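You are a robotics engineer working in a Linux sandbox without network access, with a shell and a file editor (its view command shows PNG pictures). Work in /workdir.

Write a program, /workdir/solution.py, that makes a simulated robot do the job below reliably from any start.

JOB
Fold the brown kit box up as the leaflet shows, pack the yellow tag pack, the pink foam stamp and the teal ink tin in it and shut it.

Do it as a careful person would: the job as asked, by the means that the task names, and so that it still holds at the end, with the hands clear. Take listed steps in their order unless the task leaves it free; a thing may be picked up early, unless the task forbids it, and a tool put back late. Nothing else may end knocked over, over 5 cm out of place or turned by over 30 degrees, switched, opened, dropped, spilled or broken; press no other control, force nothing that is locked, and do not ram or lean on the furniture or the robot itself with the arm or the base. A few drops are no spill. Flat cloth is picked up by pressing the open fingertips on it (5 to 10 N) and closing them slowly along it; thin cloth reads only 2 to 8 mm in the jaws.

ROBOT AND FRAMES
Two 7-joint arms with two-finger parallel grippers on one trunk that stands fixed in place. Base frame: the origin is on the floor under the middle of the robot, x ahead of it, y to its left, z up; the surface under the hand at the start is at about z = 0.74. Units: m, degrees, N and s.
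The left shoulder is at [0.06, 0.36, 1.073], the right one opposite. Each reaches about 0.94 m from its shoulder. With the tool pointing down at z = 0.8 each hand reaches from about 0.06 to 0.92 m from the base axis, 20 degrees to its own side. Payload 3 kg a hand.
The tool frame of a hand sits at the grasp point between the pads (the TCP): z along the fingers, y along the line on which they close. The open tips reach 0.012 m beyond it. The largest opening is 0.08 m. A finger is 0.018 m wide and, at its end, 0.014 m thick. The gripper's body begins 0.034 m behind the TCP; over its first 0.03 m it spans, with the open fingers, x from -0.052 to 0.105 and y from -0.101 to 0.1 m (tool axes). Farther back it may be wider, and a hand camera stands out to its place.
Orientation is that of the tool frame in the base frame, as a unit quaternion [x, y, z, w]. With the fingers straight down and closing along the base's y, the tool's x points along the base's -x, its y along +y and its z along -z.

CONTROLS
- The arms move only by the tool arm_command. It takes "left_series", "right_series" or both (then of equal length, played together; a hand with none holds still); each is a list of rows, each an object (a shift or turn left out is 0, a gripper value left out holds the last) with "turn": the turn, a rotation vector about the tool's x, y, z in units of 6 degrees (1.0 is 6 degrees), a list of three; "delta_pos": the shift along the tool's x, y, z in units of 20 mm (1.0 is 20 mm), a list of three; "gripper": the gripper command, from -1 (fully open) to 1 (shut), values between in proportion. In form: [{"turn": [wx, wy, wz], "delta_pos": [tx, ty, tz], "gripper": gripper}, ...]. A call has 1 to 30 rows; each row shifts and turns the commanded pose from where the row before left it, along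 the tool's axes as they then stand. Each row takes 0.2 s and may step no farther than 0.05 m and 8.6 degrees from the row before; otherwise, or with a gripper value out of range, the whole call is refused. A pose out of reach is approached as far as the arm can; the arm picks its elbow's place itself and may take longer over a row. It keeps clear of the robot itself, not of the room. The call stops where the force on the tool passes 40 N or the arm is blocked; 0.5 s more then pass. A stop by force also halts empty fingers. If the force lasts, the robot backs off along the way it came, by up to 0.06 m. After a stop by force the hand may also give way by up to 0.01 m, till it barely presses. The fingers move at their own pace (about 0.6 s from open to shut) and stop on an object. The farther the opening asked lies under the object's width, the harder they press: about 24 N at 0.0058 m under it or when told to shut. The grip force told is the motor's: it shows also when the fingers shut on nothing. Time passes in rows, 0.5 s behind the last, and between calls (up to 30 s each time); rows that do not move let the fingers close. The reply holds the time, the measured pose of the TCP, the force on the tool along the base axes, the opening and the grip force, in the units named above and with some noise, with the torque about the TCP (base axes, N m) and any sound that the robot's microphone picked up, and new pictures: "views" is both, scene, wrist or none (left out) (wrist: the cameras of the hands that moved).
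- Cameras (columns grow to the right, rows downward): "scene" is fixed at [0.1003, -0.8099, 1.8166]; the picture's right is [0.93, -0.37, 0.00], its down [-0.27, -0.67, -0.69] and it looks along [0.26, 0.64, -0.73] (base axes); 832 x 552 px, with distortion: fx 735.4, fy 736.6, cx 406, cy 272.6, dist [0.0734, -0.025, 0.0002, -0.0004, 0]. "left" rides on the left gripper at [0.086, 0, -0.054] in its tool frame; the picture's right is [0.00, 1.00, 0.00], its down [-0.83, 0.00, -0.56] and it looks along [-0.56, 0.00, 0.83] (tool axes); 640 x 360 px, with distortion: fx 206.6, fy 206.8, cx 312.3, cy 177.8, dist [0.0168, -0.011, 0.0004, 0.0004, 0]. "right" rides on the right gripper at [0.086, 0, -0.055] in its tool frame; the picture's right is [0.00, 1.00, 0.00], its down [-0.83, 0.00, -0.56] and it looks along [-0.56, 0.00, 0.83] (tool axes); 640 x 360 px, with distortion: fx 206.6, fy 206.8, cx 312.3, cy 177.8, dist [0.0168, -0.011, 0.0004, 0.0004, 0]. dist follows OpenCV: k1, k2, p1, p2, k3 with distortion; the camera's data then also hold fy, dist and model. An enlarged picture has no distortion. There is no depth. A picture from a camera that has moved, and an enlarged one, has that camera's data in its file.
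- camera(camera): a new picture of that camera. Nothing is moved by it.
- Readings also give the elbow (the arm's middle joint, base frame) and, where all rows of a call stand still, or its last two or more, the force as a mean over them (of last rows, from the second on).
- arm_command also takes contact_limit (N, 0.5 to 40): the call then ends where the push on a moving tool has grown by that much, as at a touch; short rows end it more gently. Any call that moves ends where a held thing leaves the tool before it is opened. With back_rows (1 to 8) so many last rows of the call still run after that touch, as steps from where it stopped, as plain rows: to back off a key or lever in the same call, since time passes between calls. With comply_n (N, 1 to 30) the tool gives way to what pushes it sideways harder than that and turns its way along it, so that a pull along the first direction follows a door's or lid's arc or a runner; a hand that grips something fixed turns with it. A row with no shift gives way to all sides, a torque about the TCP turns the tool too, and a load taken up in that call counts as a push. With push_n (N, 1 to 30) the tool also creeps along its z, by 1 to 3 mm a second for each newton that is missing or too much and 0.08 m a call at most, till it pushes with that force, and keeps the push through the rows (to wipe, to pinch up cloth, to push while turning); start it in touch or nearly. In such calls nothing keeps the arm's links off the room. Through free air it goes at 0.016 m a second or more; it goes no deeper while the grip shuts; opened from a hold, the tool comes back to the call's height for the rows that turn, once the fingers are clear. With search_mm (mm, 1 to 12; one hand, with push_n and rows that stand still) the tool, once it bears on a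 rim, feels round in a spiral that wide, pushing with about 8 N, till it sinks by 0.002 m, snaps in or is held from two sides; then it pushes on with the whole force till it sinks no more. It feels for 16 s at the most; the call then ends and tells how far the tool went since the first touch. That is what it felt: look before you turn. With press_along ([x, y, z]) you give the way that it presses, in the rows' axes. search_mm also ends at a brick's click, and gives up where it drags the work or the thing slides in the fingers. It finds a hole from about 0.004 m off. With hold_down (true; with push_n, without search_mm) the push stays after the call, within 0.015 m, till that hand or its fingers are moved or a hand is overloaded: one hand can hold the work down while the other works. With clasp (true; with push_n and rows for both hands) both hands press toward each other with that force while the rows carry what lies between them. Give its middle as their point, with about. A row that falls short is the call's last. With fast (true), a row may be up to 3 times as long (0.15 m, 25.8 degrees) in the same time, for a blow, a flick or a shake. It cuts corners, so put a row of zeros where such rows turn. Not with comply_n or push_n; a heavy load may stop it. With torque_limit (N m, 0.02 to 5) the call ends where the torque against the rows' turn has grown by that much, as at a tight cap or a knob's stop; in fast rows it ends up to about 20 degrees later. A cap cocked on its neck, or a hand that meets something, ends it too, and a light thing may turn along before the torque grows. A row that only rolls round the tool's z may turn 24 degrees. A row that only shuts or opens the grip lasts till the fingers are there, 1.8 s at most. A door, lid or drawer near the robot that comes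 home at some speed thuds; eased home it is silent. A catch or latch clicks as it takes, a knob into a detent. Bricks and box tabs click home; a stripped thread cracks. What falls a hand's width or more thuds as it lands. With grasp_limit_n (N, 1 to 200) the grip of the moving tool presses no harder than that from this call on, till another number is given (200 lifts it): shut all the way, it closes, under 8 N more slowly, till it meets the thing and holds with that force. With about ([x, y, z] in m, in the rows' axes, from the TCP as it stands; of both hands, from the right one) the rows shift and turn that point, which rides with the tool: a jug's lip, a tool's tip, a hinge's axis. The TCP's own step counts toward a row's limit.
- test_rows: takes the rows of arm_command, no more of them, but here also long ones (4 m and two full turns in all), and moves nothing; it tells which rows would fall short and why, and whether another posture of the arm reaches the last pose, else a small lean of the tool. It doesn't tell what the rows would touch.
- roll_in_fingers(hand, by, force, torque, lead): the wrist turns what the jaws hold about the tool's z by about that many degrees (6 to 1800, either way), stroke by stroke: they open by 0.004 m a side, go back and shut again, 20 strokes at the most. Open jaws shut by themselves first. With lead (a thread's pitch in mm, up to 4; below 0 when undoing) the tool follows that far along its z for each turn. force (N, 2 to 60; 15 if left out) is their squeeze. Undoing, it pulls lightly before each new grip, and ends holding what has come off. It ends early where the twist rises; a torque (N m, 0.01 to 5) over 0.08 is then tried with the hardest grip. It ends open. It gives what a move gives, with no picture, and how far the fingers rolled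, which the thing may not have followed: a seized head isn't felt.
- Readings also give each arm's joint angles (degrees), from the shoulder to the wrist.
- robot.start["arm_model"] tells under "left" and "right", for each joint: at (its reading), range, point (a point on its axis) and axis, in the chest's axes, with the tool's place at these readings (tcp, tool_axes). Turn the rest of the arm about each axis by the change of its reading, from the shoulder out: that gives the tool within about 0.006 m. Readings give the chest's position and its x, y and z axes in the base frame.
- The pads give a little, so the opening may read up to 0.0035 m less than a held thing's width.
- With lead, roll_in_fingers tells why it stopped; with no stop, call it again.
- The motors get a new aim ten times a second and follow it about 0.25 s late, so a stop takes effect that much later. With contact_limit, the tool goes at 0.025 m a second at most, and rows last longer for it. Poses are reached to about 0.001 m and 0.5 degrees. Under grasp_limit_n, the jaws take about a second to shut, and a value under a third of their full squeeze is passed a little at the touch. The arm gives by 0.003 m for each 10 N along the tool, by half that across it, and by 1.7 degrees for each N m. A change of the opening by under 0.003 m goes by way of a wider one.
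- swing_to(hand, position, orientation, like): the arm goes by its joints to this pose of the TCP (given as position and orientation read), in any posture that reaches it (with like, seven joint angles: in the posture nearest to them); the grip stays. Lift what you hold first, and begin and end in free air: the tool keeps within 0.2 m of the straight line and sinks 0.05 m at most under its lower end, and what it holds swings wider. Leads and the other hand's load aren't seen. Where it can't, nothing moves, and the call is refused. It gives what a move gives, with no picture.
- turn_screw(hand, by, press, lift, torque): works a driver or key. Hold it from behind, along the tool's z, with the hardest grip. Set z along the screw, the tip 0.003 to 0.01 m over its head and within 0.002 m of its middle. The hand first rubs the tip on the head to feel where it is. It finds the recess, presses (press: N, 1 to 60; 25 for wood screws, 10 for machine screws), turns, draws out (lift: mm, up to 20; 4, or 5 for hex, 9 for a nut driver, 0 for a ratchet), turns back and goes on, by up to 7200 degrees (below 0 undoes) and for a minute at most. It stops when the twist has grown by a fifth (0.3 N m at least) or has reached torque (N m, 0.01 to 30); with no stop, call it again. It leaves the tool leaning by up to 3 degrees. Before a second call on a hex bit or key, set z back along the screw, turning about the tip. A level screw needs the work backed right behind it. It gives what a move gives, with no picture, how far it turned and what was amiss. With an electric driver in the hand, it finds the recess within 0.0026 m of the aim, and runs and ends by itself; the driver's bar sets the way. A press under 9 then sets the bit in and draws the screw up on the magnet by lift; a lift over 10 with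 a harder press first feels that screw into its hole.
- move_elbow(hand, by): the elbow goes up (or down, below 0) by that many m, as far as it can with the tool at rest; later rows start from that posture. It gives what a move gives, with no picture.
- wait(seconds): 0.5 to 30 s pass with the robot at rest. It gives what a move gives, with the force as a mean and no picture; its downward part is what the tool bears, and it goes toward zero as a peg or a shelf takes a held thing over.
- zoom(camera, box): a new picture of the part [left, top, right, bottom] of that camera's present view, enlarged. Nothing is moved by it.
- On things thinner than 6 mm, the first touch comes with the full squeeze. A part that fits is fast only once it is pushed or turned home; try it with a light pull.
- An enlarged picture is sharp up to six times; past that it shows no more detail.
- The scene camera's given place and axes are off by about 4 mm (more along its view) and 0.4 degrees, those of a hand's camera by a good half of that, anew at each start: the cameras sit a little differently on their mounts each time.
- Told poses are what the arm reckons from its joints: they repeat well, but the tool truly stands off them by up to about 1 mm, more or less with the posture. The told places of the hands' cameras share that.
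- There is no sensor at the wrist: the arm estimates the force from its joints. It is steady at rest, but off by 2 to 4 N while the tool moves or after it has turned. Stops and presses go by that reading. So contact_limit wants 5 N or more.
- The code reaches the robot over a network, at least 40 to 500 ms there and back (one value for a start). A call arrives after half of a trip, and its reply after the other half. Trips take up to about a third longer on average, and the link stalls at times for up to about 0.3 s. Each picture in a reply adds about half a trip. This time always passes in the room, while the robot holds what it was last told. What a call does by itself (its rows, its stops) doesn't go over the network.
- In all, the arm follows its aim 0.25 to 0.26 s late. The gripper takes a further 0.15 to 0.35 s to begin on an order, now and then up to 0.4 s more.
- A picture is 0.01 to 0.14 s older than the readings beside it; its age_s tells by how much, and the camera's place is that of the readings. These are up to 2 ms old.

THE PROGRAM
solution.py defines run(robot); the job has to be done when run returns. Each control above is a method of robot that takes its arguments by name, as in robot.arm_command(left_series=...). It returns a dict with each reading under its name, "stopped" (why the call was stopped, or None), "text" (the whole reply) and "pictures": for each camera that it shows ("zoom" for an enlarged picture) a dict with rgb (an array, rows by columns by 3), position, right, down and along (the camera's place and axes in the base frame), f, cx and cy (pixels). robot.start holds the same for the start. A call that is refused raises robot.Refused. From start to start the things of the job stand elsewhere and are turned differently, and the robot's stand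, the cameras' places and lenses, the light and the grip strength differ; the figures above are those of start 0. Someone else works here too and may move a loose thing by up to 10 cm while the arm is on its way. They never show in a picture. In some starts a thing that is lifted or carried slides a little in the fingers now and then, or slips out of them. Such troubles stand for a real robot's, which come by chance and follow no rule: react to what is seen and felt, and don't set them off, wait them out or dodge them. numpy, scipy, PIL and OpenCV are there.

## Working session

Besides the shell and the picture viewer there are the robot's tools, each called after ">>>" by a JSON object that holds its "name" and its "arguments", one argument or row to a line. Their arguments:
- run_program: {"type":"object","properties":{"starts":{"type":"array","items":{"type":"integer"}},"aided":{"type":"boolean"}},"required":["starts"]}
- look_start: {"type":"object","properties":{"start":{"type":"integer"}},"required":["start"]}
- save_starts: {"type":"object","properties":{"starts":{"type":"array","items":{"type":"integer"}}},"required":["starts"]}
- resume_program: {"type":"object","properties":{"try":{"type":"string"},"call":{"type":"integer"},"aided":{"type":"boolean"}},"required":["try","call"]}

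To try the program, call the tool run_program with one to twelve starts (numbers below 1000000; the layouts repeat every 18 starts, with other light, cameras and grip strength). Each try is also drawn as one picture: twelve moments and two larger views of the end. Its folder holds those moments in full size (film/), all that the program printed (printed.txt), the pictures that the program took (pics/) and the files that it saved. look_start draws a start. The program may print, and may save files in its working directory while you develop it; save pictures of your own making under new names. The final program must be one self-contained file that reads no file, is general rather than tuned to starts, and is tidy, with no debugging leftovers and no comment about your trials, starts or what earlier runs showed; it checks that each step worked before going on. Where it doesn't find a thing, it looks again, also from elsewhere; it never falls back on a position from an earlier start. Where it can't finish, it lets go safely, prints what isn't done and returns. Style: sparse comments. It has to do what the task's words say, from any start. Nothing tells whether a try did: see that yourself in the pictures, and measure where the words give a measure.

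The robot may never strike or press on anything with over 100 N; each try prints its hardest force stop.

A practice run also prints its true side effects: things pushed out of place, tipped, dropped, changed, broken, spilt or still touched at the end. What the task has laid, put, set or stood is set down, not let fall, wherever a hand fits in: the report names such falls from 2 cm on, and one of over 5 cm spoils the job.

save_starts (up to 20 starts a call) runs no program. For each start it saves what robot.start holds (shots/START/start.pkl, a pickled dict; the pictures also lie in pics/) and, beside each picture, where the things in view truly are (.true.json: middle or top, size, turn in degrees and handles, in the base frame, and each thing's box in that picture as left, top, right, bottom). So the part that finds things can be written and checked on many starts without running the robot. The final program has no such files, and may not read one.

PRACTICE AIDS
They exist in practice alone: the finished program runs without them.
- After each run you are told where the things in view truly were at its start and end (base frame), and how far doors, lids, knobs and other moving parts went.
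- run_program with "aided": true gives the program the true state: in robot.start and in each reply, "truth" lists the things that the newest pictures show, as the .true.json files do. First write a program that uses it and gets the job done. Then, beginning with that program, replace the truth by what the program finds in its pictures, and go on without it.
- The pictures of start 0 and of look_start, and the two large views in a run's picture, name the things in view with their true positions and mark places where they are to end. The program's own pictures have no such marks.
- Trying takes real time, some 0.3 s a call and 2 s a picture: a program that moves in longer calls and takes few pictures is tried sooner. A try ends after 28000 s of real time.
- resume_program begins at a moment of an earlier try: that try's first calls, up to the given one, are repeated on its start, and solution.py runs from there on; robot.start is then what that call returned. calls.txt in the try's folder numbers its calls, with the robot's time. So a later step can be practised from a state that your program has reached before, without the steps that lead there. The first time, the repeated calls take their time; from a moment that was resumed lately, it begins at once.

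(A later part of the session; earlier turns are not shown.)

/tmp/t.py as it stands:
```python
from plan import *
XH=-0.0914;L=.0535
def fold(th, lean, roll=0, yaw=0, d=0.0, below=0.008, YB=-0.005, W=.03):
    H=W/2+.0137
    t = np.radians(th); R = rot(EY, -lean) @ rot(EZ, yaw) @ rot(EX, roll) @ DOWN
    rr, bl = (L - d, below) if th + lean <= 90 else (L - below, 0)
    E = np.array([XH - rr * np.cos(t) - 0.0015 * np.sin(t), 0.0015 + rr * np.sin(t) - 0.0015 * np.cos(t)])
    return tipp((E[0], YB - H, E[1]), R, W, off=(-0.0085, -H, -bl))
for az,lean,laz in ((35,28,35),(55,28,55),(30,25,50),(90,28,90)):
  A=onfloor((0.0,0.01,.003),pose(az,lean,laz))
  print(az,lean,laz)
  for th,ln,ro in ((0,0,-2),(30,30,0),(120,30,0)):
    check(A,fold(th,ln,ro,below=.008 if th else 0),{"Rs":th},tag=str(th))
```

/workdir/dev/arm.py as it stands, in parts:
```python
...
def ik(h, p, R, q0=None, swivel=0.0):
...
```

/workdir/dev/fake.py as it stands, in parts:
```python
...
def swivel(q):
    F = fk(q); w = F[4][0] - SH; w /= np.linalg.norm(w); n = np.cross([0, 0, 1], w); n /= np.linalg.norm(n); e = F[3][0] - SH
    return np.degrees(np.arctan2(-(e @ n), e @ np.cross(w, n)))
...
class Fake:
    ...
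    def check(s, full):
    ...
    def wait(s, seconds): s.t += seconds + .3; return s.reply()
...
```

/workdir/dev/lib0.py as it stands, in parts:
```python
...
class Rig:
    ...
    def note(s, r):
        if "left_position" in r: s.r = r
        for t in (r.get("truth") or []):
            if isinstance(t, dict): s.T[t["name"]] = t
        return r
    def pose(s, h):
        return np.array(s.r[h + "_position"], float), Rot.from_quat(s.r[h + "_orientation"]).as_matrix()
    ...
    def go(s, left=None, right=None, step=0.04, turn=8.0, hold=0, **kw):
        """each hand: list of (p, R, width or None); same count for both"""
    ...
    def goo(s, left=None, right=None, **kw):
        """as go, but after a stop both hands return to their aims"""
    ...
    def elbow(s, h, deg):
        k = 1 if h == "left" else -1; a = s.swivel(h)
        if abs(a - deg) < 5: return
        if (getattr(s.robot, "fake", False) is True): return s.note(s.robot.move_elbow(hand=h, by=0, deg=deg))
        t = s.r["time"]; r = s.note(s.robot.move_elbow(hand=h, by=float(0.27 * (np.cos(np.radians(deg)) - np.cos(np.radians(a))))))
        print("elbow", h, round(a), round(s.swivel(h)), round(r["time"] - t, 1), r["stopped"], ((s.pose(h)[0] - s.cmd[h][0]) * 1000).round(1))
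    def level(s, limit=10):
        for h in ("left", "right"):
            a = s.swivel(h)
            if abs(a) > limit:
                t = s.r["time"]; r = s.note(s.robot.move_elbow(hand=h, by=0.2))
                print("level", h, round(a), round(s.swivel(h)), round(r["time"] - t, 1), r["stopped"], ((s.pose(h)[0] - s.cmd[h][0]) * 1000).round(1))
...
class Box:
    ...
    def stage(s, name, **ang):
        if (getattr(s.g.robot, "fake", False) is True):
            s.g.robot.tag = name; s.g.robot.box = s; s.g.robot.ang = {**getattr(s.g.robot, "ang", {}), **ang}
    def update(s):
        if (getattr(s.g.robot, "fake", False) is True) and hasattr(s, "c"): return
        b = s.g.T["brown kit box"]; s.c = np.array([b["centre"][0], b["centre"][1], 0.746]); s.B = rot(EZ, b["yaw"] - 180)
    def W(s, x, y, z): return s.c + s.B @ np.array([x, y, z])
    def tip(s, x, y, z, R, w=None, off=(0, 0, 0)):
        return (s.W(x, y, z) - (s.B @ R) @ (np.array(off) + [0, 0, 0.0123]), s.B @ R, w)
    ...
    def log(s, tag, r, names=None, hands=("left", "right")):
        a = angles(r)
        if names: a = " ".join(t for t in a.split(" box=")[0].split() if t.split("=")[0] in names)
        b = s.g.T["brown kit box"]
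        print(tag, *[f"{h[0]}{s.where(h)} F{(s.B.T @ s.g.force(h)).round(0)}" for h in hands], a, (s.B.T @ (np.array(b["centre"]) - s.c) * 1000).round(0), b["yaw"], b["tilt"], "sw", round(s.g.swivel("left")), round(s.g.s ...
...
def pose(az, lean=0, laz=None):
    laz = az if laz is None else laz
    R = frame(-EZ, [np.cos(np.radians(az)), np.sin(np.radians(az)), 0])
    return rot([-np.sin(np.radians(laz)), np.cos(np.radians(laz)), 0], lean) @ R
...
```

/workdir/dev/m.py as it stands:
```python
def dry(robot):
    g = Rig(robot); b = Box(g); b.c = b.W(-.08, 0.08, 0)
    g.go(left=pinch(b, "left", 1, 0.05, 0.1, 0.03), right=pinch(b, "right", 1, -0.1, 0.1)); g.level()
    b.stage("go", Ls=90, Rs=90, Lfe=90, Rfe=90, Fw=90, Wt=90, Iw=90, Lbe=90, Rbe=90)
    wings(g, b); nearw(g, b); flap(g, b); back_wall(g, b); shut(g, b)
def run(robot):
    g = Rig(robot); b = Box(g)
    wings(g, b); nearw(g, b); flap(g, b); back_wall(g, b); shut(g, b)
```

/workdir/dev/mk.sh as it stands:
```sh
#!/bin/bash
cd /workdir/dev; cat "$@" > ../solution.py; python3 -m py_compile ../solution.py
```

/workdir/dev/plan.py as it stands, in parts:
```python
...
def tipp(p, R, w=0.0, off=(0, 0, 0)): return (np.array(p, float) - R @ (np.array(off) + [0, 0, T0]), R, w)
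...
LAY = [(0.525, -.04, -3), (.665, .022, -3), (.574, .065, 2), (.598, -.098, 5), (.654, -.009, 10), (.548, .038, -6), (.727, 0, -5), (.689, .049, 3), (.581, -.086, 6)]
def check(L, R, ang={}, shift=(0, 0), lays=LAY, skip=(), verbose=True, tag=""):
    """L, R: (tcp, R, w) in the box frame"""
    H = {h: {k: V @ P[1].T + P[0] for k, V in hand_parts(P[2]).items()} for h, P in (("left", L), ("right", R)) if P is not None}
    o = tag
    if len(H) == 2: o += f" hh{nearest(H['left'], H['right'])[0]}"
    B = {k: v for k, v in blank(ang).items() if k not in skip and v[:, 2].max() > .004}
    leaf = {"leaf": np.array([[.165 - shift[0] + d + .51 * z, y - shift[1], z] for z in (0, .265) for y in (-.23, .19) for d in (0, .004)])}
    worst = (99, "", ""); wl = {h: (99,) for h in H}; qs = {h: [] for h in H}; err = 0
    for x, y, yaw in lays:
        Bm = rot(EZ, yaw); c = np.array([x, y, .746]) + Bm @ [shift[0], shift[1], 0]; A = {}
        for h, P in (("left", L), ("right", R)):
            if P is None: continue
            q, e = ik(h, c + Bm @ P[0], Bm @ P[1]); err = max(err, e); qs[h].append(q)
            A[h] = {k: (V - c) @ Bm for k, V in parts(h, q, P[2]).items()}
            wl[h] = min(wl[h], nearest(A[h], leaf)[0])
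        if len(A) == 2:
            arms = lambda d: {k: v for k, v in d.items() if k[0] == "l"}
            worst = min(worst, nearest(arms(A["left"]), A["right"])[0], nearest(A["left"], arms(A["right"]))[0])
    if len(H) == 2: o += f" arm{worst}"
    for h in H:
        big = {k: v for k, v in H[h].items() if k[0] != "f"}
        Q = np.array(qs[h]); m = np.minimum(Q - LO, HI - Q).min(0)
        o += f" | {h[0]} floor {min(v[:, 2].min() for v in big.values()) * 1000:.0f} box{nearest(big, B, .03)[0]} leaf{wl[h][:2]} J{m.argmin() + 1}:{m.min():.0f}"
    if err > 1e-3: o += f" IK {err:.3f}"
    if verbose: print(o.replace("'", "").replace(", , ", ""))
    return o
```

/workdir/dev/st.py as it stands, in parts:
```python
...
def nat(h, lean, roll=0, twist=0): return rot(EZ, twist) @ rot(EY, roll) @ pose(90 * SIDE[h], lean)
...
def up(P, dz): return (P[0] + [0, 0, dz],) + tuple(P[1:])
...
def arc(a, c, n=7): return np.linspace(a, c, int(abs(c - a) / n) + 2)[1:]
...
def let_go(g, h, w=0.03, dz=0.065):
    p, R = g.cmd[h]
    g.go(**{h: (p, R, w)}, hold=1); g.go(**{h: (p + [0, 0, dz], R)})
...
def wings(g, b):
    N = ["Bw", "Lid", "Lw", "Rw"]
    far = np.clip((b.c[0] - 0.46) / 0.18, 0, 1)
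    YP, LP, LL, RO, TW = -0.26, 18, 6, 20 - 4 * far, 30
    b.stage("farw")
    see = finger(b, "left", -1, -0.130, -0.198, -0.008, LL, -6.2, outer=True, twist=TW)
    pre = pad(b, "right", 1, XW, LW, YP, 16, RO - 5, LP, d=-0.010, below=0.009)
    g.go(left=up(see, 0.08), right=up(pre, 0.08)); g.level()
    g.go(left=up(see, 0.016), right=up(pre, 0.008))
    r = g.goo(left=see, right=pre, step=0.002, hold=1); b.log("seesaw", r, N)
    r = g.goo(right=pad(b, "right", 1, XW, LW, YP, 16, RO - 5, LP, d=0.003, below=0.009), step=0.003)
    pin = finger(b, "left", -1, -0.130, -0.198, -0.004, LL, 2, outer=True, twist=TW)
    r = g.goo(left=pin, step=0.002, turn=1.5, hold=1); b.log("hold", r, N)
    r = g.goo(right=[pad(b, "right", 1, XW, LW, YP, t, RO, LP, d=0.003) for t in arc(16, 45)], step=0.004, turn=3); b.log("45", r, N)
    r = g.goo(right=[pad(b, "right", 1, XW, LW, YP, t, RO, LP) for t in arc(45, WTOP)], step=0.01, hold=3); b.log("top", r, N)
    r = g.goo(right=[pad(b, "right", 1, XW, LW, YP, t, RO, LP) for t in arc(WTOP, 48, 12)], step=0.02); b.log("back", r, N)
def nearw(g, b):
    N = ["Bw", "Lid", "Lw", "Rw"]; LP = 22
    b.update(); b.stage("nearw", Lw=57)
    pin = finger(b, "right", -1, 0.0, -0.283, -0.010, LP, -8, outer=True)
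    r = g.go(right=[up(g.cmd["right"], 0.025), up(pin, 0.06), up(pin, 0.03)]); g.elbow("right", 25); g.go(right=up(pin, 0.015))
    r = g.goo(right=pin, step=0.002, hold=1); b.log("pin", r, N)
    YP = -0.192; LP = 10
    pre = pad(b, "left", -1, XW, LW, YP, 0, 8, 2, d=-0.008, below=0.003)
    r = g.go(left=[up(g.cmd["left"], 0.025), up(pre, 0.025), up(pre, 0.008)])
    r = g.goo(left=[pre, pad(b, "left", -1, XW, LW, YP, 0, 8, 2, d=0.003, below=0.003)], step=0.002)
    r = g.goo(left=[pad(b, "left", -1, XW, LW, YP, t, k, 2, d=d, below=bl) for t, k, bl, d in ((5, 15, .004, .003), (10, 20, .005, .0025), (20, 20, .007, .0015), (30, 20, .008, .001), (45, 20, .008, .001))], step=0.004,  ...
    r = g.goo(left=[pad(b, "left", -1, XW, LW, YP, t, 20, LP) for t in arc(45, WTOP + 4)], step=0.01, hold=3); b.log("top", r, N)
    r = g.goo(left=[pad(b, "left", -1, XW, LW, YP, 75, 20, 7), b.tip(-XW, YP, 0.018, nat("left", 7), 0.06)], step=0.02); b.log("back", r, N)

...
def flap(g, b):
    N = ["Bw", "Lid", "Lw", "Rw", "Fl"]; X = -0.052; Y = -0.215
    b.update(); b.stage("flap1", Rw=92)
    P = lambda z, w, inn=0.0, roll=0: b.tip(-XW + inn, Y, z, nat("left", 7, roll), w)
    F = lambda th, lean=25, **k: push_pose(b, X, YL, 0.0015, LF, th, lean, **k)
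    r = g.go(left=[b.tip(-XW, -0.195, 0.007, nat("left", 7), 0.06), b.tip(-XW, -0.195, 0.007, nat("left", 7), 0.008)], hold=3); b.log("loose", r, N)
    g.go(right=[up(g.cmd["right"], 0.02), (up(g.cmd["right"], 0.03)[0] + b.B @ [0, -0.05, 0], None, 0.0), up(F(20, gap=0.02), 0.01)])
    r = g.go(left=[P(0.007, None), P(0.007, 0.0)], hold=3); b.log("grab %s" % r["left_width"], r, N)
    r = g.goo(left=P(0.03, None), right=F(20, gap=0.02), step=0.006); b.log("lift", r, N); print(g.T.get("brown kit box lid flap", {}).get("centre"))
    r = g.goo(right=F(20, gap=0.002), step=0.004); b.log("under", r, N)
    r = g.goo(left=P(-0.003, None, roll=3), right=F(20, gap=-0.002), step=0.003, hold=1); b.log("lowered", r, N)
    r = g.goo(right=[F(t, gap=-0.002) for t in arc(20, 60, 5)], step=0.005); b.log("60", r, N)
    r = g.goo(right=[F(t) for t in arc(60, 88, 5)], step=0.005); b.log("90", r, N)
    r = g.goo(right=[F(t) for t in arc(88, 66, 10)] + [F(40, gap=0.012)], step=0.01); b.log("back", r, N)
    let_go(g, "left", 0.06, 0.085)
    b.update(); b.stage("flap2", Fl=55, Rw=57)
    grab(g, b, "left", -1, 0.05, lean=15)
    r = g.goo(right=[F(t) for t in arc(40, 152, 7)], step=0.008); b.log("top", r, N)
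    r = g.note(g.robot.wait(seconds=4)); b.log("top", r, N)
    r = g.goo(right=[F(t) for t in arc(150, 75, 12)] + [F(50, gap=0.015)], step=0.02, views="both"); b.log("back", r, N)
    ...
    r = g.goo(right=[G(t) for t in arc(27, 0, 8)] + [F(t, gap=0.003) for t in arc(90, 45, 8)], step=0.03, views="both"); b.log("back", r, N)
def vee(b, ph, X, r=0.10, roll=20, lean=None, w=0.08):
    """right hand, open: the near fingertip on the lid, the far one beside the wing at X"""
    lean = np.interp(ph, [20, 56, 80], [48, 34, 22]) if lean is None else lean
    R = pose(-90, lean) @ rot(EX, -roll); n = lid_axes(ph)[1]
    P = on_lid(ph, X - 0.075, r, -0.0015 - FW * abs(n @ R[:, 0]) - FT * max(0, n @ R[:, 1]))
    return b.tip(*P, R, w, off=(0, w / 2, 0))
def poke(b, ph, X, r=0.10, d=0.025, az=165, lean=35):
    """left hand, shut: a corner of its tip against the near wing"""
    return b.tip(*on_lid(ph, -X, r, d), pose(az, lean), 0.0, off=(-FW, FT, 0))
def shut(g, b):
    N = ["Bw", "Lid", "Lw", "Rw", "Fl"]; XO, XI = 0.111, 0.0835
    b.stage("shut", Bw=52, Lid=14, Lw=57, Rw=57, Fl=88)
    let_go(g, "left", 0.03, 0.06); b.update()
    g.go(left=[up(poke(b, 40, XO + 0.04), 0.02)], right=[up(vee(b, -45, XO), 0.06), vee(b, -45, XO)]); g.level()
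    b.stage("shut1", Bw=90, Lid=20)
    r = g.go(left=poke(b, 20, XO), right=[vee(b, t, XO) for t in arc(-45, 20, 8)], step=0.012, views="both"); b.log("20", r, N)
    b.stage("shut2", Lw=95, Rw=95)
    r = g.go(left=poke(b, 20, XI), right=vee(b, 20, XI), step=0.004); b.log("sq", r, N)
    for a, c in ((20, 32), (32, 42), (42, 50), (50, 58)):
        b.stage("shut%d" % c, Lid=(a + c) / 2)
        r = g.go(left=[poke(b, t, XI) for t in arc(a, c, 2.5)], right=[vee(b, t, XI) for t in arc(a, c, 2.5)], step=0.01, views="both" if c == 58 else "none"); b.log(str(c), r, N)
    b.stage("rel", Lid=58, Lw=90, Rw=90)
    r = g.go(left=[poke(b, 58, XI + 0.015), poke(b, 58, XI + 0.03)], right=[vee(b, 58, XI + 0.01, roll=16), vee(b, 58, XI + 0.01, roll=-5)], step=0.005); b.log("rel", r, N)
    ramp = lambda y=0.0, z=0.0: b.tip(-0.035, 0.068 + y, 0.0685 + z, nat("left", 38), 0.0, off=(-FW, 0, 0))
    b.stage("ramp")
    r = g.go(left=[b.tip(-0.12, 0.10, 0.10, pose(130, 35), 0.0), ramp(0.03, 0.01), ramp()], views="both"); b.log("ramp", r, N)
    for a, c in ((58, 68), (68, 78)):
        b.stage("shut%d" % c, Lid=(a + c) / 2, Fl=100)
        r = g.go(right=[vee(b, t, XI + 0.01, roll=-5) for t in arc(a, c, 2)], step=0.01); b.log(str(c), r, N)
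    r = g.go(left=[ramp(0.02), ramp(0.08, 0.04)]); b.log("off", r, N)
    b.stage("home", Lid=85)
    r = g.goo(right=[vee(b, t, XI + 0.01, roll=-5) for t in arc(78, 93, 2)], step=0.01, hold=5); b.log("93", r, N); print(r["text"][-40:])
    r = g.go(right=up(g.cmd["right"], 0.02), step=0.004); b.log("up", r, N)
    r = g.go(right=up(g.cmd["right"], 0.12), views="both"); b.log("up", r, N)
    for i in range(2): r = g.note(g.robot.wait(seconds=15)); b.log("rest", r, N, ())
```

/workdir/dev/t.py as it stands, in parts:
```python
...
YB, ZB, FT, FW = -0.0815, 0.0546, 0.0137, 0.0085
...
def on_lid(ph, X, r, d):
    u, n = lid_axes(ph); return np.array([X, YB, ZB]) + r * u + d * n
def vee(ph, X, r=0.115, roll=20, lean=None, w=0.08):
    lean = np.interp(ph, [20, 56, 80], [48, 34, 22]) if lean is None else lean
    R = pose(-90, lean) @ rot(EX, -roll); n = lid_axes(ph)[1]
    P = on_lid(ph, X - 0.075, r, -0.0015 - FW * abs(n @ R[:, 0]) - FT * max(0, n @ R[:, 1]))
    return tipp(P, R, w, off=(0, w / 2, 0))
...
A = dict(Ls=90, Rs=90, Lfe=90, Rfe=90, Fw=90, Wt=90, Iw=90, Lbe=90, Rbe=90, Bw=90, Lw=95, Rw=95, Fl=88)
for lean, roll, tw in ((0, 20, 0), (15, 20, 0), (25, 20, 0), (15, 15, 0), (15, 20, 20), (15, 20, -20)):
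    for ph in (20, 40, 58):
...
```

```bash
cd /workdir/dev; python3 - <<'E'
s=open('t.py').read()
s=s[:s.index('for lean, roll, tw')]+'''
def pk2(ph, X, az, lean, laz, r=0.118, d=0.025):
    R = pose(az, lean, laz); best = max(((x, y, 0) for x in (-FW, FW) for y in (-FT, FT)), key=lambda c: (R @ c)[0])
    return tipp(on_lid(ph, -X, r, d), R, 0.0, off=best)
import sys
for az, lean, laz in ((110, 32, 165), (130, 30, 165), (150, 28, 170), (165, 25, 170), (180, 25, 180), (190, 25, 170)):
    for ph in (20, 40, 58):
        check(pk2(ph, .0835, az, lean, laz), vee(ph, .0835), {**A, "Lid": ph}, shift=(-0.02, 0.0), lays=L, tag=f"{az} {lean} {laz} ph{ph}")
'''
open('t.py','w').write(s)
E
python3 t.py | sed 's/| r floor.*J2:[0-9]*//'
```

```text
110 32 165 ph20 hh(76, body, body) arm(60) | l floor 138 box(5, g1, Rw) leaf(60, ) J4:30 
110 32 165 ph40 hh(65, body, body) arm(99) | l floor 110 box(5, body, Fl) leaf(60, ) J4:31 
110 32 165 ph58 hh(53, body, body) arm(60) | l floor 77 box(5, g1, Rw) leaf(60, ) J6:5 
130 30 165 ph20 hh(64, block, body) arm(60) | l floor 147 box(5, g1, Rw) leaf(60, ) J4:29 
130 30 165 ph40 hh(58, block, body) arm(99) | l floor 119 box(4, body, Fl) leaf(60, ) J4:30 
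130 30 165 ph58 hh(56, block, body) arm(60) | l floor 86 box(4, g1, Rw) leaf(60, ) J6:9 
150 28 170 ph20 hh(58, block, body) arm(60) | l floor 149 box(4, g1, Rw) leaf(60, ) J4:28 
150 28 170 ph40 hh(54, block, body) arm(93, l6, l3) | l floor 121 box(4, body, Fl) leaf(60, ) J4:29 
150 28 170 ph58 hh(50, block, body) arm(99) | l floor 88 box(4, g1, Rw) leaf(60, ) J7:19 
165 25 170 ph20 hh(49, block, body) arm(60) | l floor 157 box(3, g1, Rw) leaf(60, ) J4:28 
165 25 170 ph40 hh(46, block, body) arm(95, l6, l3) | l floor 129 box(3, body, Fl) leaf(60, ) J4:27 
165 25 170 ph58 hh(45, block, body) arm(94, l6, l5a) | l floor 96 box(3, g1, Rw) leaf(60, ) J7:18 
180 25 180 ph20 hh(47, block, body) arm(65, l6, l3) | l floor 158 box(2, g-1, Lid) leaf(60, ) J7:26 
180 25 180 ph40 hh(40, block, body) arm(81, l6, l5a) | l floor 130 box(1, g-1, Rw) leaf(60, ) J7:20 
180 25 180 ph58 hh(38, block, body) arm(75, l6, l5a) | l floor 97 box(1, g-1, Rw) leaf(60, ) J7:12 
190 25 170 ph20 hh(47, body, body) arm(60) | l floor 156 box(3, g-1, Rw) leaf(60, ) J7:13 
190 25 170 ph40 hh(46, body, body) arm(99) | l floor 128 box(3, body, Fl) leaf(60, ) J7:5 
190 25 170 ph58 hh(46, body, body) arm(99) | l floor 95 box(2, g-1, Rw) leaf(60, ) J7:0  IK 0.022
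```

```bash
cd /workdir/dev; python3 - <<'E'
s=open('st.py').read()
a=s.index('def poke('); c=s.index('def shut(')
s=s[:a]+'''def poke(b, ph, X, r=0.12, d=0.025):
    """left hand, shut: a corner of its tip against the near wing"""
    R = pose(135, 29, 168)
    return b.tip(*on_lid(ph, -X, r, d), R, 0.0, off=max(((x, y, 0) for x in (-FW, FW) for y in (-FT, FT)), key=lambda c: (R @ c)[0]))
'''+s[c:]
s=s.replace("def vee(b, ph, X, r=0.10,","def vee(b, ph, X, r=0.112,")
s=s.replace("b.tip(-0.12, 0.10, 0.10, pose(130, 35), 0.0)","b.tip(-0.115, 0.10, 0.10, pose(110, 28, 125), 0.0)")
s=s.replace("vee(b, 58, XI + 0.01, roll=-5)], step","vee(b, 58, XI + 0.01, roll=-5)], step")
s=s.replace("[vee(b, t, XI + 0.01, roll=-5) for t in arc(a, c, 2)]","[vee(b, t, XI + 0.01, roll=-5, r=np.interp(t, [58, 68], [.112, .095])) for t in arc(a, c, 2)]")
s=s.replace("[vee(b, t, XI + 0.01, roll=-5) for t in arc(78, 93, 2)]","[vee(b, t, XI + 0.01, roll=-5, r=.095) for t in arc(78, 93, 2)]")
s=s.replace('''    g.go(left=[up(poke(b, 40, XO + 0.04), 0.02)], right=[up(vee(b, -45, XO), 0.06), vee(b, -45, XO)]); g.level()
''','''    back = vee(b, 0, XO); back = (back[0] + b.B @ [0, -0.075, -0.012],) + back[1:]
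    g.go(left=[up(poke(b, 30, XO + 0.02), 0.0)], right=[(g.cmd["right"][0] + b.B @ [0, -0.04, 0], None), back]); g.level()
''').replace("[vee(b, t, XO) for t in arc(-45, 20, 8)]","[vee(b, t, XO) for t in (0, 7, 14, 20)]")
open('st.py','w').write(s)
E
./mk.sh lib0.py st.py m.py; python3 fake.py 3 | tail -16;  python3 fake.py 2 16 8 11 4| tail -14
```

```text
bw90     swl=13@3 swr=-1@3 boxl=6:body-Rs@3
prebend  swl=13@3 swr=2@3 arm=43:l5b-body@3 boxl=6:body-Rs@3
bwback   swl=13@3 swr=1@3 boxl=6:body-Rs@3 boxr=11:body-Fl@3
shut     swl=13@3 sil=-23@3 swr=3@3 boxl=6:body-Rs@3 boxr=0:body-Fl@3
shut1    swl=-1@3 swr=6@3
shut2    swl=-1@3 swr=6@3 boxl=13:block-Fl@3 boxr=14:body-Lid@3
shut32   swl=-3@3 swr=6@3 boxl=6:block-Fl@3 boxr=2:body-Lid@3
shut42   swl=-3@3 swr=5@3 boxl=5:block-Lid@3 boxr=5:body-Lid@3
shut50   swl=-5@3 swr=5@3 boxl=1:body-Fl@3 boxr=9:body-Lid@3
shut58   swl=-7@3 swr=5@3 boxl=0:body-Fl@3 boxr=11:body-Lid@3
rel      swl=-6@3 swr=5@3 boxl=12:body-Fl@3
ramp     Jl=0:q5@3 swl=32@3 swr=5@3 wall=-14@3 boxl=11:block-Fl@3
shut68   Jl=1:q5@3 swl=32@3 swr=5@3 wall=-11@3 boxl=13:block-Fl@3
shut78   Jl=1:q5@3 swl=32@3 swr=3@3 wall=-57@3
home     Jl=1:q5@3 swl=30@3 swr=1@3 wall=-57@3
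time 166 {'left': array([ -41.0766,   43.0135,   46.7396,  118.4871, -163.4536,  -30.1023,   75.3843]), 'right': array([ 41.572 ,  21.4627,  -5.1858, 111.79  ,  31.5793,  33.9292, -79.4705])}
bwback   Jr=6:q4@2 swl=15@2 swr=2@4 wall=61@11 arm=0:l5b-block@4 boxl=6:body-Rs@2 boxr=11:body-Fl@2
shut     errl=76@4 Jl=0:q1@2 Jr=4:q4@2 swl=15@2 sil=-35@2 swr=5@8 wall=50@11 boxl=6:body-Rs@2 boxr=0:body-Fl@2
shut1    Jl=0:q1@2 swl=-0@11 sil=-32@2 swr=7@8 wall=54@11
shut2    Jl=4:q1@2 swl=-1@11 sil=-32@2 swr=7@8 wall=57@11 boxl=13:block-Fl@2 boxr=14:body-Lid@2
shut32   Jl=11:q1@2 swl=-1@11 sil=-29@2 swr=7@8 wall=59@11 boxl=6:block-Fl@2 boxr=2:body-Lid@2
shut42   swl=-1@11 sil=-25@2 swr=6@8 wall=61@11 boxl=5:block-Lid@2 boxr=5:body-Lid@2
shut50   Jl=11:q4@2 swl=-2@11 sil=-29@4 swr=6@11 wall=64@11 boxl=1:body-Fl@2 boxr=9:body-Lid@2
shut58   Jl=10:q4@2 swl=-1@16 sil=-33@4 swr=6@11 wall=67@11 boxl=0:body-Fl@2 boxr=10:body-Lid@16
rel      Jl=8:q4@2 swl=-0@16 sil=-33@4 swr=6@11 wall=65@11 boxl=12:body-Fl@2
ramp     errl=4@2 Jl=0:q4@2 swl=52@16 sil=-34@4 swr=6@11 wall=-49@2 arm=35:l5b-l5b@4 boxl=11:block-Fl@2
shut68   Jl=1:q5@8 swl=52@16 sil=-28@4 swr=6@11 wall=-49@2 arm=36:l5b-l5b@4 boxl=13:block-Fl@2
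shut78   Jl=0:q5@8 swl=52@16 sil=-28@4 swr=5@11 wall=-100@11 arm=31:l5b-l5b@2
home     Jl=0:q5@8 swl=52@16 sil=-25@4 swr=4@11 wall=-100@11
time 166
```

```bash
cd /workdir/dev; python3 - <<'E'
s=open('st.py').read()
s=s.replace("b.tip(-0.115, 0.10, 0.10, pose(110, 28, 125), 0.0)","b.tip(-0.135, 0.06, 0.10, pose(110, 6, 150), 0.0), b.tip(-0.10, 0.115, 0.09, pose(95, 12, 90), 0.0)")
s=s.replace('nat("left", 38), 0.0, off=(-FW, 0, 0))','nat("left", 34), 0.0, off=(-FW, 0, 0))')
s=s.replace("back[0] + b.B @ [0, -0.075, -0.012]","back[0] + b.B @ [0, -0.085, -0.012]").replace('(g.cmd["right"][0] + b.B @ [0, -0.04, 0], None)','(g.cmd["right"][0] + b.B @ [0, -0.02, 0], None), (back[0] + b.B @ [0, -0.04, 0],) + back[1:]')
open('st.py','w').write(s)
E
./mk.sh lib0.py st.py m.py; python3 fake.py 3 | tail -13
```

```text
shut     swl=13@3 sil=-23@3 swr=3@3 boxl=6:body-Rs@3 boxr=5:body-Fl@3
shut1    swl=-1@3 swr=6@3
shut2    swl=-1@3 swr=6@3 boxl=13:block-Fl@3 boxr=14:body-Lid@3
shut32   swl=-3@3 swr=5@3 boxl=6:block-Fl@3 boxr=2:body-Lid@3
shut42   swl=-3@3 swr=5@3 boxl=5:block-Lid@3 boxr=5:body-Lid@3
shut50   swl=-5@3 swr=5@3 boxl=1:body-Fl@3 boxr=9:body-Lid@3
shut58   swl=-7@3 swr=5@3 boxl=0:body-Fl@3 boxr=11:body-Lid@3
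rel      swl=-6@3 swr=5@3 boxl=12:body-Fl@3
ramp     swl=1@3 swr=5@3 arm=20:l5b-l5b@3 boxl=7:block-Fl@3
shut68   swl=1@3 swr=5@3 arm=6:l5b-l5b@3 boxl=10:block-Fl@3
shut78   swl=1@3 swr=3@3 arm=0:l5b-l5b@3
home     swl=-0@3 swr=1@3
time 167 {'left': array([  16.6537,    7.8774,   -1.4694,  146.2249,   69.0767,   34.8787, -133.3328]), 'right': array([ 41.7301,  21.4698,  -5.3548, 111.7816,  31.6731,  33.9569, -79.5281])}
```

```bash
cd /workdir/dev; python3 - <<'E'
s=open('t.py').read()
s=s[:s.index('import sys\nfor az')]+'''
for rl in (10, 25):
  for az, lean, laz, X in ((90, 34, 90, -.035), (90, 25, 90, -.035), (90, 34, 90, .035), (120, 30, 110, -.035), (130, 30, 120, -.05), (180, 20, 100, -.035), (60, 30, 70, .04)):
    R = pose(az, lean, laz); best = min(((x, y, 0) for x in (-FW, FW) for y in (-FT, FT)), key=lambda c: (R @ c)[1])
    check(tipp((X, .068, .068), R, 0, best), vee(70, .0935, r=.085, roll=-5, lean=rl), {**A, "Lid": 66, "Lw": 90, "Rw": 90, "Fl": 98}, shift=(-0.02, 0.04), lays=L, tag=f"r{rl} {az} {lean} {laz} {X}")
'''
open('t.py','w').write(s)
E
python3 t.py | sed 's/| r floor.*J2:[0-9]*//'
```

```text
r10 90 34 90 -0.035 hh(46, block, body) arm(0, l5b, l5b) | l floor 48 box(8, g-1, Fl) leaf(60, ) J4:34 
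r10 90 25 90 -0.035 hh(36, block, body) arm(0, l5b, l5b) | l floor 69 box(6, g-1, Fl) leaf(60, ) J4:33 
r10 90 34 90 0.035 hh(25, block, block) arm(0, l5b, l5b) | l floor 48 box(7, g-1, Fl) leaf(60, ) J4:44 
r10 120 30 110 -0.035 hh(44, block, body) arm(0, l5b, l5b) | l floor 56 box(0, body, Fl) leaf(60, ) J4:35 
r10 130 30 120 -0.05 hh(47, block, body) arm(0, l5b, l5b) | l floor 56 box(0, body, Fl) leaf(60, ) J4:33 
r10 180 20 100 -0.035 hh(0, body, body) arm(0, l5b, l5b) | l floor 72 box(1, body, Fl) leaf(60, ) J4:35 
r10 60 30 70 0.04 hh(25, block, block) arm(0, l5b, l5b) | l floor 56 box(0, body, Fl) leaf(87, body) J2:43 
r25 90 34 90 -0.035 hh(60, block, body) arm(1, l5b, l5b) | l floor 48 box(8, g-1, Fl) leaf(60, ) J4:34 
r25 90 25 90 -0.035 hh(50, block, body) arm(0, l5b, l5b) | l floor 69 box(6, g-1, Fl) leaf(60, ) J4:33 
r25 90 34 90 0.035 hh(44, block, block) arm(2, l5b, l5b) | l floor 48 box(7, g-1, Fl) leaf(60, ) J4:44 
r25 120 30 110 -0.035 hh(58, block, body) arm(0, l5b, l5b) | l floor 56 box(0, body, Fl) leaf(60, ) J4:35 
r25 130 30 120 -0.05 hh(61, block, body) arm(0, l5b, l5b) | l floor 56 box(0, body, Fl) leaf(60, ) J4:33 
r25 180 20 100 -0.035 hh(0, body, body) arm(0, l5b, l5b) | l floor 72 box(1, body, Fl) leaf(60, ) J4:35 
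r25 60 30 70 0.04 hh(43, block, block) arm(2, l5b, l5b) | l floor 56 box(0, body, Fl) leaf(87, body) J2:43 
```

```bash
cd /workdir/dev; sed -i 's/skip=(), verbose=True, tag=""):/skip=(), verbose=True, tag="", sw=(0, 0)):/; s/q, e = ik(h, c + Bm @ P\[0\], Bm @ P\[1\]);/q, e = ik(h, c + Bm @ P[0], Bm @ P[1], swivel=0.27 * np.sin(np.radians(sw[h == "right"])));/' plan.py; python3 - <<'E'
s=open('t.py').read()
s=s[:s.index('for rl in')]+'''
from fake import swivel
q,e=ik("right",np.array([.6,0,.8]),pose(-90,20),swivel=.1); print(swivel(q))
for sw in ((0,0),(0,25),(15,25),(0,40),(20,40)):
  for rl, az, lean, laz, X in ((20, 90, 34, 90, -.035), (20, 90, 34, 90, .035)):
    R = pose(az, lean, laz); best = min(((x, y, 0) for x in (-FW, FW) for y in (-FT, FT)), key=lambda c: (R @ c)[1])
    check(tipp((X, .068, .068), R, 0, best), vee(70, .0935, r=.085, roll=-5, lean=rl), {**A, "Lid": 66, "Lw": 90, "Rw": 90, "Fl": 98}, shift=(-0.02, 0.04), lays=L, tag=f"{sw} r{rl} {az} {lean} {laz} {X}", sw=sw)
'''
open('t.py','w').write(s)
E
python3 t.py
```

```text
24.795418788005158
(0, 0) r20 90 34 90 -0.035 hh(55, block, body) arm(0, l5b, l5b) | l floor 48 box(8, g-1, Fl) leaf(60, ) J4:34 | r floor 99 box(10, g1, Lid) leaf(86, body) J2:42
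(0, 0) r20 90 34 90 0.035 hh(37, block, block) arm(0, l5b, l5b) | l floor 48 box(7, g-1, Fl) leaf(60, ) J4:44 | r floor 99 box(10, g1, Lid) leaf(86, body) J2:42
(0, 25) r20 90 34 90 -0.035 hh(55, block, body) arm(45, l5b, l5b) | l floor 48 box(8, g-1, Fl) leaf(60, ) J4:34 | r floor 99 box(10, g1, Lid) leaf(86, body) J2:10
(0, 25) r20 90 34 90 0.035 hh(37, block, block) arm(57, l5b, l5b) | l floor 48 box(7, g-1, Fl) leaf(60, ) J4:44 | r floor 99 box(10, g1, Lid) leaf(86, body) J2:10
(15, 25) r20 90 34 90 -0.035 hh(55, block, body) arm(51, l5b, l5b) | l floor 48 box(8, g-1, Fl) leaf(60, ) J4:32 | r floor 99 box(10, g1, Lid) leaf(86, body) J2:10
(15, 25) r20 90 34 90 0.035 hh(37, block, block) arm(60) | l floor 48 box(7, g-1, Fl) leaf(60, ) J4:42 | r floor 99 box(10, g1, Lid) leaf(86, body) J2:10
(0, 40) r20 90 34 90 -0.035 hh(55, block, body) arm(97, l5b, l7) | l floor 48 box(8, g-1, Fl) leaf(60, ) J4:34 | r floor 99 box(10, g1, Lid) leaf(86, body) J2:5 IK 0.035
(0, 40) r20 90 34 90 0.035 hh(37, block, block) arm(60) | l floor 48 box(7, g-1, Fl) leaf(60, ) J4:44 | r floor 99 box(10, g1, Lid) leaf(86, body) J2:5 IK 0.035
(20, 40) r20 90 34 90 -0.035 hh(55, block, body) arm(60) | l floor 48 box(8, g-1, Fl) leaf(60, ) J4:32 | r floor 99 box(10, g1, Lid) leaf(86, body) J2:5 IK 0.035
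(20, 40) r20 90 34 90 0.035 hh(37, block, block) arm(60) | l floor 48 box(7, g-1, Fl) leaf(60, ) J4:41 | r floor 99 box(10, g1, Lid) leaf(86, body) J2:5 IK 0.035
```

```bash
cd /workdir/dev; python3 - <<'E'
s=open('st.py').read()
s=s.replace('''    b.stage("ramp")
''','''    b.stage("ramp"); g.elbow("right", 25)
''')
open('st.py','w').write(s)
E
./mk.sh lib0.py st.py m.py; python3 fake.py 3 | tail -5
```

```text
ramp     swl=1@3 swr=25@3 arm=49:l5b-l5b@3 boxl=7:block-Fl@3
shut68   swl=1@3 swr=24@3 arm=44:l5b-l5b@3 boxl=10:block-Fl@3
shut78   swl=1@3 swr=20@3 arm=36:l5b-l5b@3
home     swl=-0@3 swr=16@3
time 169 {'left': array([  16.6537,    7.8774,   -1.4694,  146.2249,   69.0767,   34.8787, -133.3328]), 'right': array([  8.1147,  24.0929,  30.0002, 113.2414,   8.307 ,  29.7939, -64.4394])}
```

>>> {"name": "resume_program", "arguments": {
  "try": "039_start3",
  "call": 96,
  "aided": true
}}

```text
start 3: the program crashed; ended at 251 s after 15 calls; force stops 0; side effects: kit box lid is still touched; kit box right dust is still touched; kit box left dust is still touched; picture: runs/042_start3/film.png
truly, at the start (base frame, m): brown kit box middle [0.609, -0.034, 0.747], turned -177.0 degrees; yellow tag pack middle [0.66, 0.283, 0.755], turned 99.0 degrees; brown kit box inside top [0.609, -0.035, 0.749], turned -177.0 degrees; pink foam stamp middle [0.553, 0.217, 0.756], turned -99.0 degrees; teal ink tin middle [0.542, 0.294, 0.756], turned -83.0 degrees; brown kit box right side middle [0.491, -0.039, 0.747], turned to 0.0 degrees (shut 90.0, open 0.0); brown kit box right front ear middle [0.486, 0.068, 0.747], turned to -0.0 degrees (shut 90.0, open 0.0); brown kit box right back ear middle [0.496, -0.147, 0.747], turned to 0.0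 degrees (shut 90.0, open 0.0); brown kit box inner wall middle [0.601, 0.134, 0.747], turned to -0.0 degrees (shut 90.0, open 0.0); brown kit box wall top middle [0.602, 0.104, 0.747], turned to -0.0 degrees (shut 90.0, open 0.0); brown kit box front wall middle [0.604, 0.074, 0.747], turned to -0.0 degrees (shut 90.0, open 0.0); brown kit box back wall middle [0.614, -0.142, 0.747], turned to -0.0 degrees (shut 90.0, open 0.0); brown kit box right lid wing middle [0.512, -0.253, 0.747], turned to 0.0 degrees (shut 90.0, open 0.0); brown kit box left front ear middle [0.722, 0.079, 0.747], turned to -0.0 degrees (shut 90.0, open 0.0); brown kit box lid middle [0.619, -0.245, 0.747], turned to 0.0 degrees (shut 90.0, open 0.0); black work board middle [0.7, -0.051, 0.743], turned -87.0 degrees
truly, at the end (base frame, m): brown kit box middle [0.53, 0.041, 0.749], turned -178.0 degrees; yellow tag pack middle [0.66, 0.283, 0.755], turned 99.0 degrees; brown kit box inside top [0.53, 0.039, 0.751], turned -178.0 degrees; pink foam stamp middle [0.553, 0.217, 0.756], turned -99.0 degrees; teal ink tin middle [0.543, 0.294, 0.756], turned -83.0 degrees; brown kit box right lid wing middle [0.432, -0.178, 0.755], turned to 15.3 degrees (shut 90.0, open 0.0); brown kit box lid flap middle [0.542, -0.269, 0.747], turned to 1.9 degrees (shut 90.0, open 0.0); brown kit box left lid wing middle [0.641, -0.17, 0.763], turned to 40.4 degrees (shut 90.0, open 0.0); brown kit box lid middle [0.538, -0.17, 0.75], turned to -2.4 degrees (shut 90.0, open 0.0); brown kit box right back ear middle [0.471, -0.037, 0.778], turned to 93.1 degrees (shut 90.0, open 0.0); brown kit box back wall middle [0.534, -0.067, 0.752], turned to -0.7 degrees (shut 90.0, open 0.0); brown kit box left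 back ear middle [0.595, -0.035, 0.778], turned to 89.5 degrees (shut 90.0, open 0.0); brown kit box right side middle [0.439, 0.038, 0.776], turned to 89.2 degrees (shut 90.0, open 0.0); black work board middle [0.7, -0.051, 0.743], turned -87.0 degrees; brown kit box left side middle [0.622, 0.045, 0.776], turned to 90.1 degrees (shut 90.0, open 0.0); brown kit box right front ear middle [0.465, 0.118, 0.775], turned to 89.6 degrees (shut 90.0, open 0.0)
truly, parts that move: brown kit box right side turns from 90 (shut) to 0 (open) degrees: 0 at the start, 0 to 89.3 on the way, 89.2 at the end; brown kit box right front ear turns from 90 (shut) to 0 (open) degrees: -0 at the start, -0 to 90.4 on the way, 89.6 at the end; brown kit box right back ear turns from 90 (shut) to 0 (open) degrees: 0 at the start, -11.5 to 161.2 on the way, 93.1 at the end; brown kit box inner wall turns from 90 (shut) to 0 (open) degrees: -0 at the start, -0 to 89.2 on the way, 89.2 at the end; brown kit box wall top turns from 90 (shut) to 0 (open) degrees: -0 at the start, -0 to 90.1 on the way, 90 at the end; brown kit box front wall turns from 90 (shut) to 0 (open) degrees: -0 at the start, -0 to 90.5 on the way, 89.5 at the end; brown kit box back wall turns from 90 (shut) to 0 (open) degrees: -0 at the start, -0.7 to 0.1 on the way, -0.7 at the end; brown kit box right lid wing turns from 90 (shut) to 0 (open) degrees: 0 at the start, -8.9 to 15.3 on the way, 15.3 at the end
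seesaw l[ -79.1 -180.1    4.1] F[-3.  2. 11.] r[ 100.6 -249.1   20.3] F[-1.  1.  1.] Bw=-0 Lid=-0 Lw=0 Rw=-9 [0. 0. 6.] -177.0 2 sw -2 9
hold l[ -79.3 -181.2    4. ] F[-7.  0. 18.] r[  90.1 -251.6   16.5] F[ 5. -2. -2.] Bw=-0 Lid=0 Lw=13 Rw=0 [-0. -1.  2.] -177.0 0 sw 3 9
45 l[ -79.3 -181.3    4. ] F[-6.  0. 18.] r[  80.7 -251.9   39.5] F[ 5. -2. -2.] Bw=-0 Lid=0 Lw=42 Rw=0 [ 1. -2.  2.] -178.0 0 sw 3 8
top l[ -79.2 -181.3    4. ] F[-6.  1. 18.] r[  45.8 -252.3   53.4] F[5. 1. 2.] Bw=-0 Lid=0 Lw=95 Rw=0 [ 2. -2.  2.] -178.0 0 sw 3 8
back l[ -78.9 -181.3    4. ] F[-6.  1. 19.] r[  77.1 -250.3   42. ] F[0. 1. 0.] Bw=-0 Lid=0 Lw=49 Rw=0 [ 2. -2.  2.] -178.0 0 sw 3 8
elbow right 14 21 1.3 None [0.4 0.6 0.3]
pin l[ -76.9 -180.7    4. ] F[-3. -1. 16.] r[  53.7 -275.2   10.7] F[-3.  3. 23.] Bw=-0 Lid=0 Lw=41 Rw=0 [ 1. -0.  1.] -178.0 0 sw 3 22
TEXT  the arm would meet the other arm; short by 0.004 m and 0.0 degrees)']
Traceback (most recent call last):
  File "solution.py", line 411, in run
    wings(g, b); nearw(g, b); flap(g, b); back_wall(g, b); shut(g, b)
                 ~~~~~^^^^^^
  File "solution.py", line 317, in nearw
    r = g.goo(left=[pad(b, "left", -1, XW, LW, YP, t, k, 2, d=d, below=bl) for t, k, bl, d in ((5, 15, .004, .003), (10, 20, .005, .0025), (20, 20, .007, .0015), (30, 20, .008, .001), (45, 20, .008, .001))], step=0.004, turn=3); b.log("45", r, N)
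  File "solution.py", line 73, in goo
    r = s.go(left=left, right=right, **kw)
  File "solution.py", line 58, in go
    if "short" in r["text"] and not r["stopped"]: raise RuntimeError("short")
                                                  ^^^^^^^^^^^^^^^^^^^^^^^^^^^
RuntimeError: short
```

```bash
cd /workdir/dev; python3 - <<'E'
s=open('st.py').read()
s=s.replace('g.elbow("right", 25); g.go(right=up(pin, 0.015))','g.elbow("right", 33); g.go(right=up(pin, 0.015))')
s=s.replace('''step=0.01, hold=3); b.log("top", r, N)''','''step=0.01); b.log("top", r, N); r = g.note(g.robot.wait(seconds=4)); b.log("top", r, N)''')
s=s.replace("arc(40, 152, 7)","arc(40, 160, 7)")
a=s.index('def shut(')
s=s[:a]+'''def shift(P, b, dy): return (P[0] + b.B @ [0, dy, 0],) + tuple(P[1:])
def shut(g, b):
    N = ["Bw", "Lid", "Lw", "Rw", "Fl"]; XO, XI = 0.111, 0.083; P0 = 34
    b.stage("shut", Bw=52, Lid=14, Lw=57, Rw=57, Fl=88)
    let_go(g, "left", 0.03, 0.045); b.update()
    top = lambda z, y=0.0: b.tip(-0.05, 0.078 + y, z, nat("left", 20), 0.0, off=(FW, 0, 0))
    back = shift(up(vee(b, 0, XO), -0.012), b, -0.085)
    g.go(left=[up(top(0.064), 0.015), top(0.064)], right=[(g.cmd["right"][0] + b.B @ [0, -0.02, 0], None), shift(back, b, -0.04), back], hold=1); g.level()
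    r = g.goo(left=top(0.051), step=0.002); b.log("held", r, N)
    b.stage("shut1", Bw=90, Lid=30)
    r = g.go(right=[vee(b, t, XO) for t in (0, 7, 14, 20, 27, P0 + 2)], step=0.012, hold=8, views="both"); b.log("pushed", r, N)
    r = g.go(left=[top(0.066), b.tip(-0.14, 0.06, 0.10, pose(120, 15, 150), 0.0), poke(b, P0, XO + 0.02), poke(b, P0, XO)]); b.log("there", r, N)
    b.stage("shut2", Lw=95, Rw=95)
    D = lambda t: 0.004 + 0.008 * (t - P0) / (58 - P0)
    r = g.go(left=shift(poke(b, P0, XI), b, D(P0)), right=shift(vee(b, P0, XI), b, D(P0)), step=0.004, views="both"); b.log("sq", r, N)
    for a, c in ((P0, 42), (42, 50), (50, 58)):
        b.stage("shut%d" % c, Lid=(a + c) / 2)
        r = g.go(left=[shift(poke(b, t, XI), b, D(t)) for t in arc(a, c, 2)], right=[shift(vee(b, t, XI), b, D(t)) for t in arc(a, c, 2)], step=0.01, views="both" if c == 58 else "none"); b.log(str(c), r, N)
    b.c = b.W(0, D(58), 0)
    b.stage("rel", Lid=58, Lw=90, Rw=90)
    r = g.go(left=[poke(b, 58, XI + 0.012), poke(b, 58, XI + 0.03)], right=[vee(b, 58, XI + 0.012), vee(b, 58, XI + 0.012, roll=-5)], step=0.004); b.log("rel", r, N)
    b.update()
    ramp = lambda y=0.0, z=0.0: b.tip(-0.035, 0.068 + y, 0.0685 + z, nat("left", 34), 0.0, off=(-FW, 0, 0))
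    b.stage("ramp"); g.elbow("right", 28)
    r = g.go(left=[b.tip(-0.135, 0.06, 0.10, pose(110, 6, 150), 0.0), b.tip(-0.10, 0.115, 0.09, pose(95, 12, 90), 0.0), ramp(0.03, 0.01), ramp()], views="both"); b.log("ramp", r, N)
    for a, c in ((58, 68), (68, 79)):
        b.stage("shut%d" % c, Lid=(a + c) / 2, Fl=100)
        r = g.go(right=[vee(b, t, XI + 0.012, roll=-5, r=np.interp(t, [58, 68], [.112, .105])) for t in arc(a, c, 2)], step=0.01); b.log(str(c), r, N)
    r = g.go(left=[ramp(0.02), ramp(0.08, 0.04)]); b.log("off", r, N)
    b.stage("home", Lid=85)
    r = g.goo(right=[vee(b, t, XI + 0.012, roll=-5, r=.105) for t in arc(79, 94, 2)], step=0.01, hold=15); b.log("93", r, N); print(r["text"][-40:])
    r = g.go(right=up(g.cmd["right"], 0.02), step=0.004); b.log("up", r, N)
    r = g.go(right=up(g.cmd["right"], 0.12), views="both"); b.log("up", r, N)
    for i in range(2): r = g.note(g.robot.wait(seconds=15)); b.log("rest", r, N, ())
'''
open('st.py','w').write(s)
E
./mk.sh lib0.py st.py m.py; python3 fake.py 3 | tail -13
```

```text
bwback   swl=13@3 swr=1@3 boxl=6:body-Rs@3 boxr=11:body-Fl@3
shut     swl=16@3 swr=3@3 wall=67@3 boxl=6:body-Rs@3 boxr=5:body-Fl@3
shut1    Jl=12:q4@3 swl=1@3 sil=-22@3 swr=5@3 boxl=5:block-Fl@3 boxr=11:block-Lid@3
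shut2    swl=-20@3 sil=-21@3 swr=5@3 boxl=7:block-Fl@3 boxr=3:body-Lid@3
shut42   swl=-20@3 sil=-20@3 swr=5@3 boxl=6:block-Fl@3 boxr=2:body-Lid@3
shut50   swl=-20@3 sil=-20@3 swr=5@3 boxl=5:body-Fl@3 boxr=1:body-Lid@3
shut58   swl=-20@3 sil=-21@3 swr=5@3 boxl=4:body-Fl@3 boxr=3:body-Lid@3
rel      swl=-21@3 sil=-22@3 swr=5@3 boxl=11:body-Fl@3
ramp     swl=-1@3 sil=-22@3 swr=28@3 boxl=7:block-Fl@3
shut68   swl=-8@3 swr=27@3 boxl=10:block-Fl@3
shut79   swl=-5@3 swr=22@3 arm=42:l5b-l5b@3
home     swl=-5@3 swr=19@3
time 184 {'left': array([  45.978 ,    8.9891,  -32.6033,  146.3044,   71.717 ,   39.4645, -135.7914]), 'right': array([  5.1456,  27.9842,  35.0812, 110.3219,   0.2434,  29.8742, -57.5234])}
```

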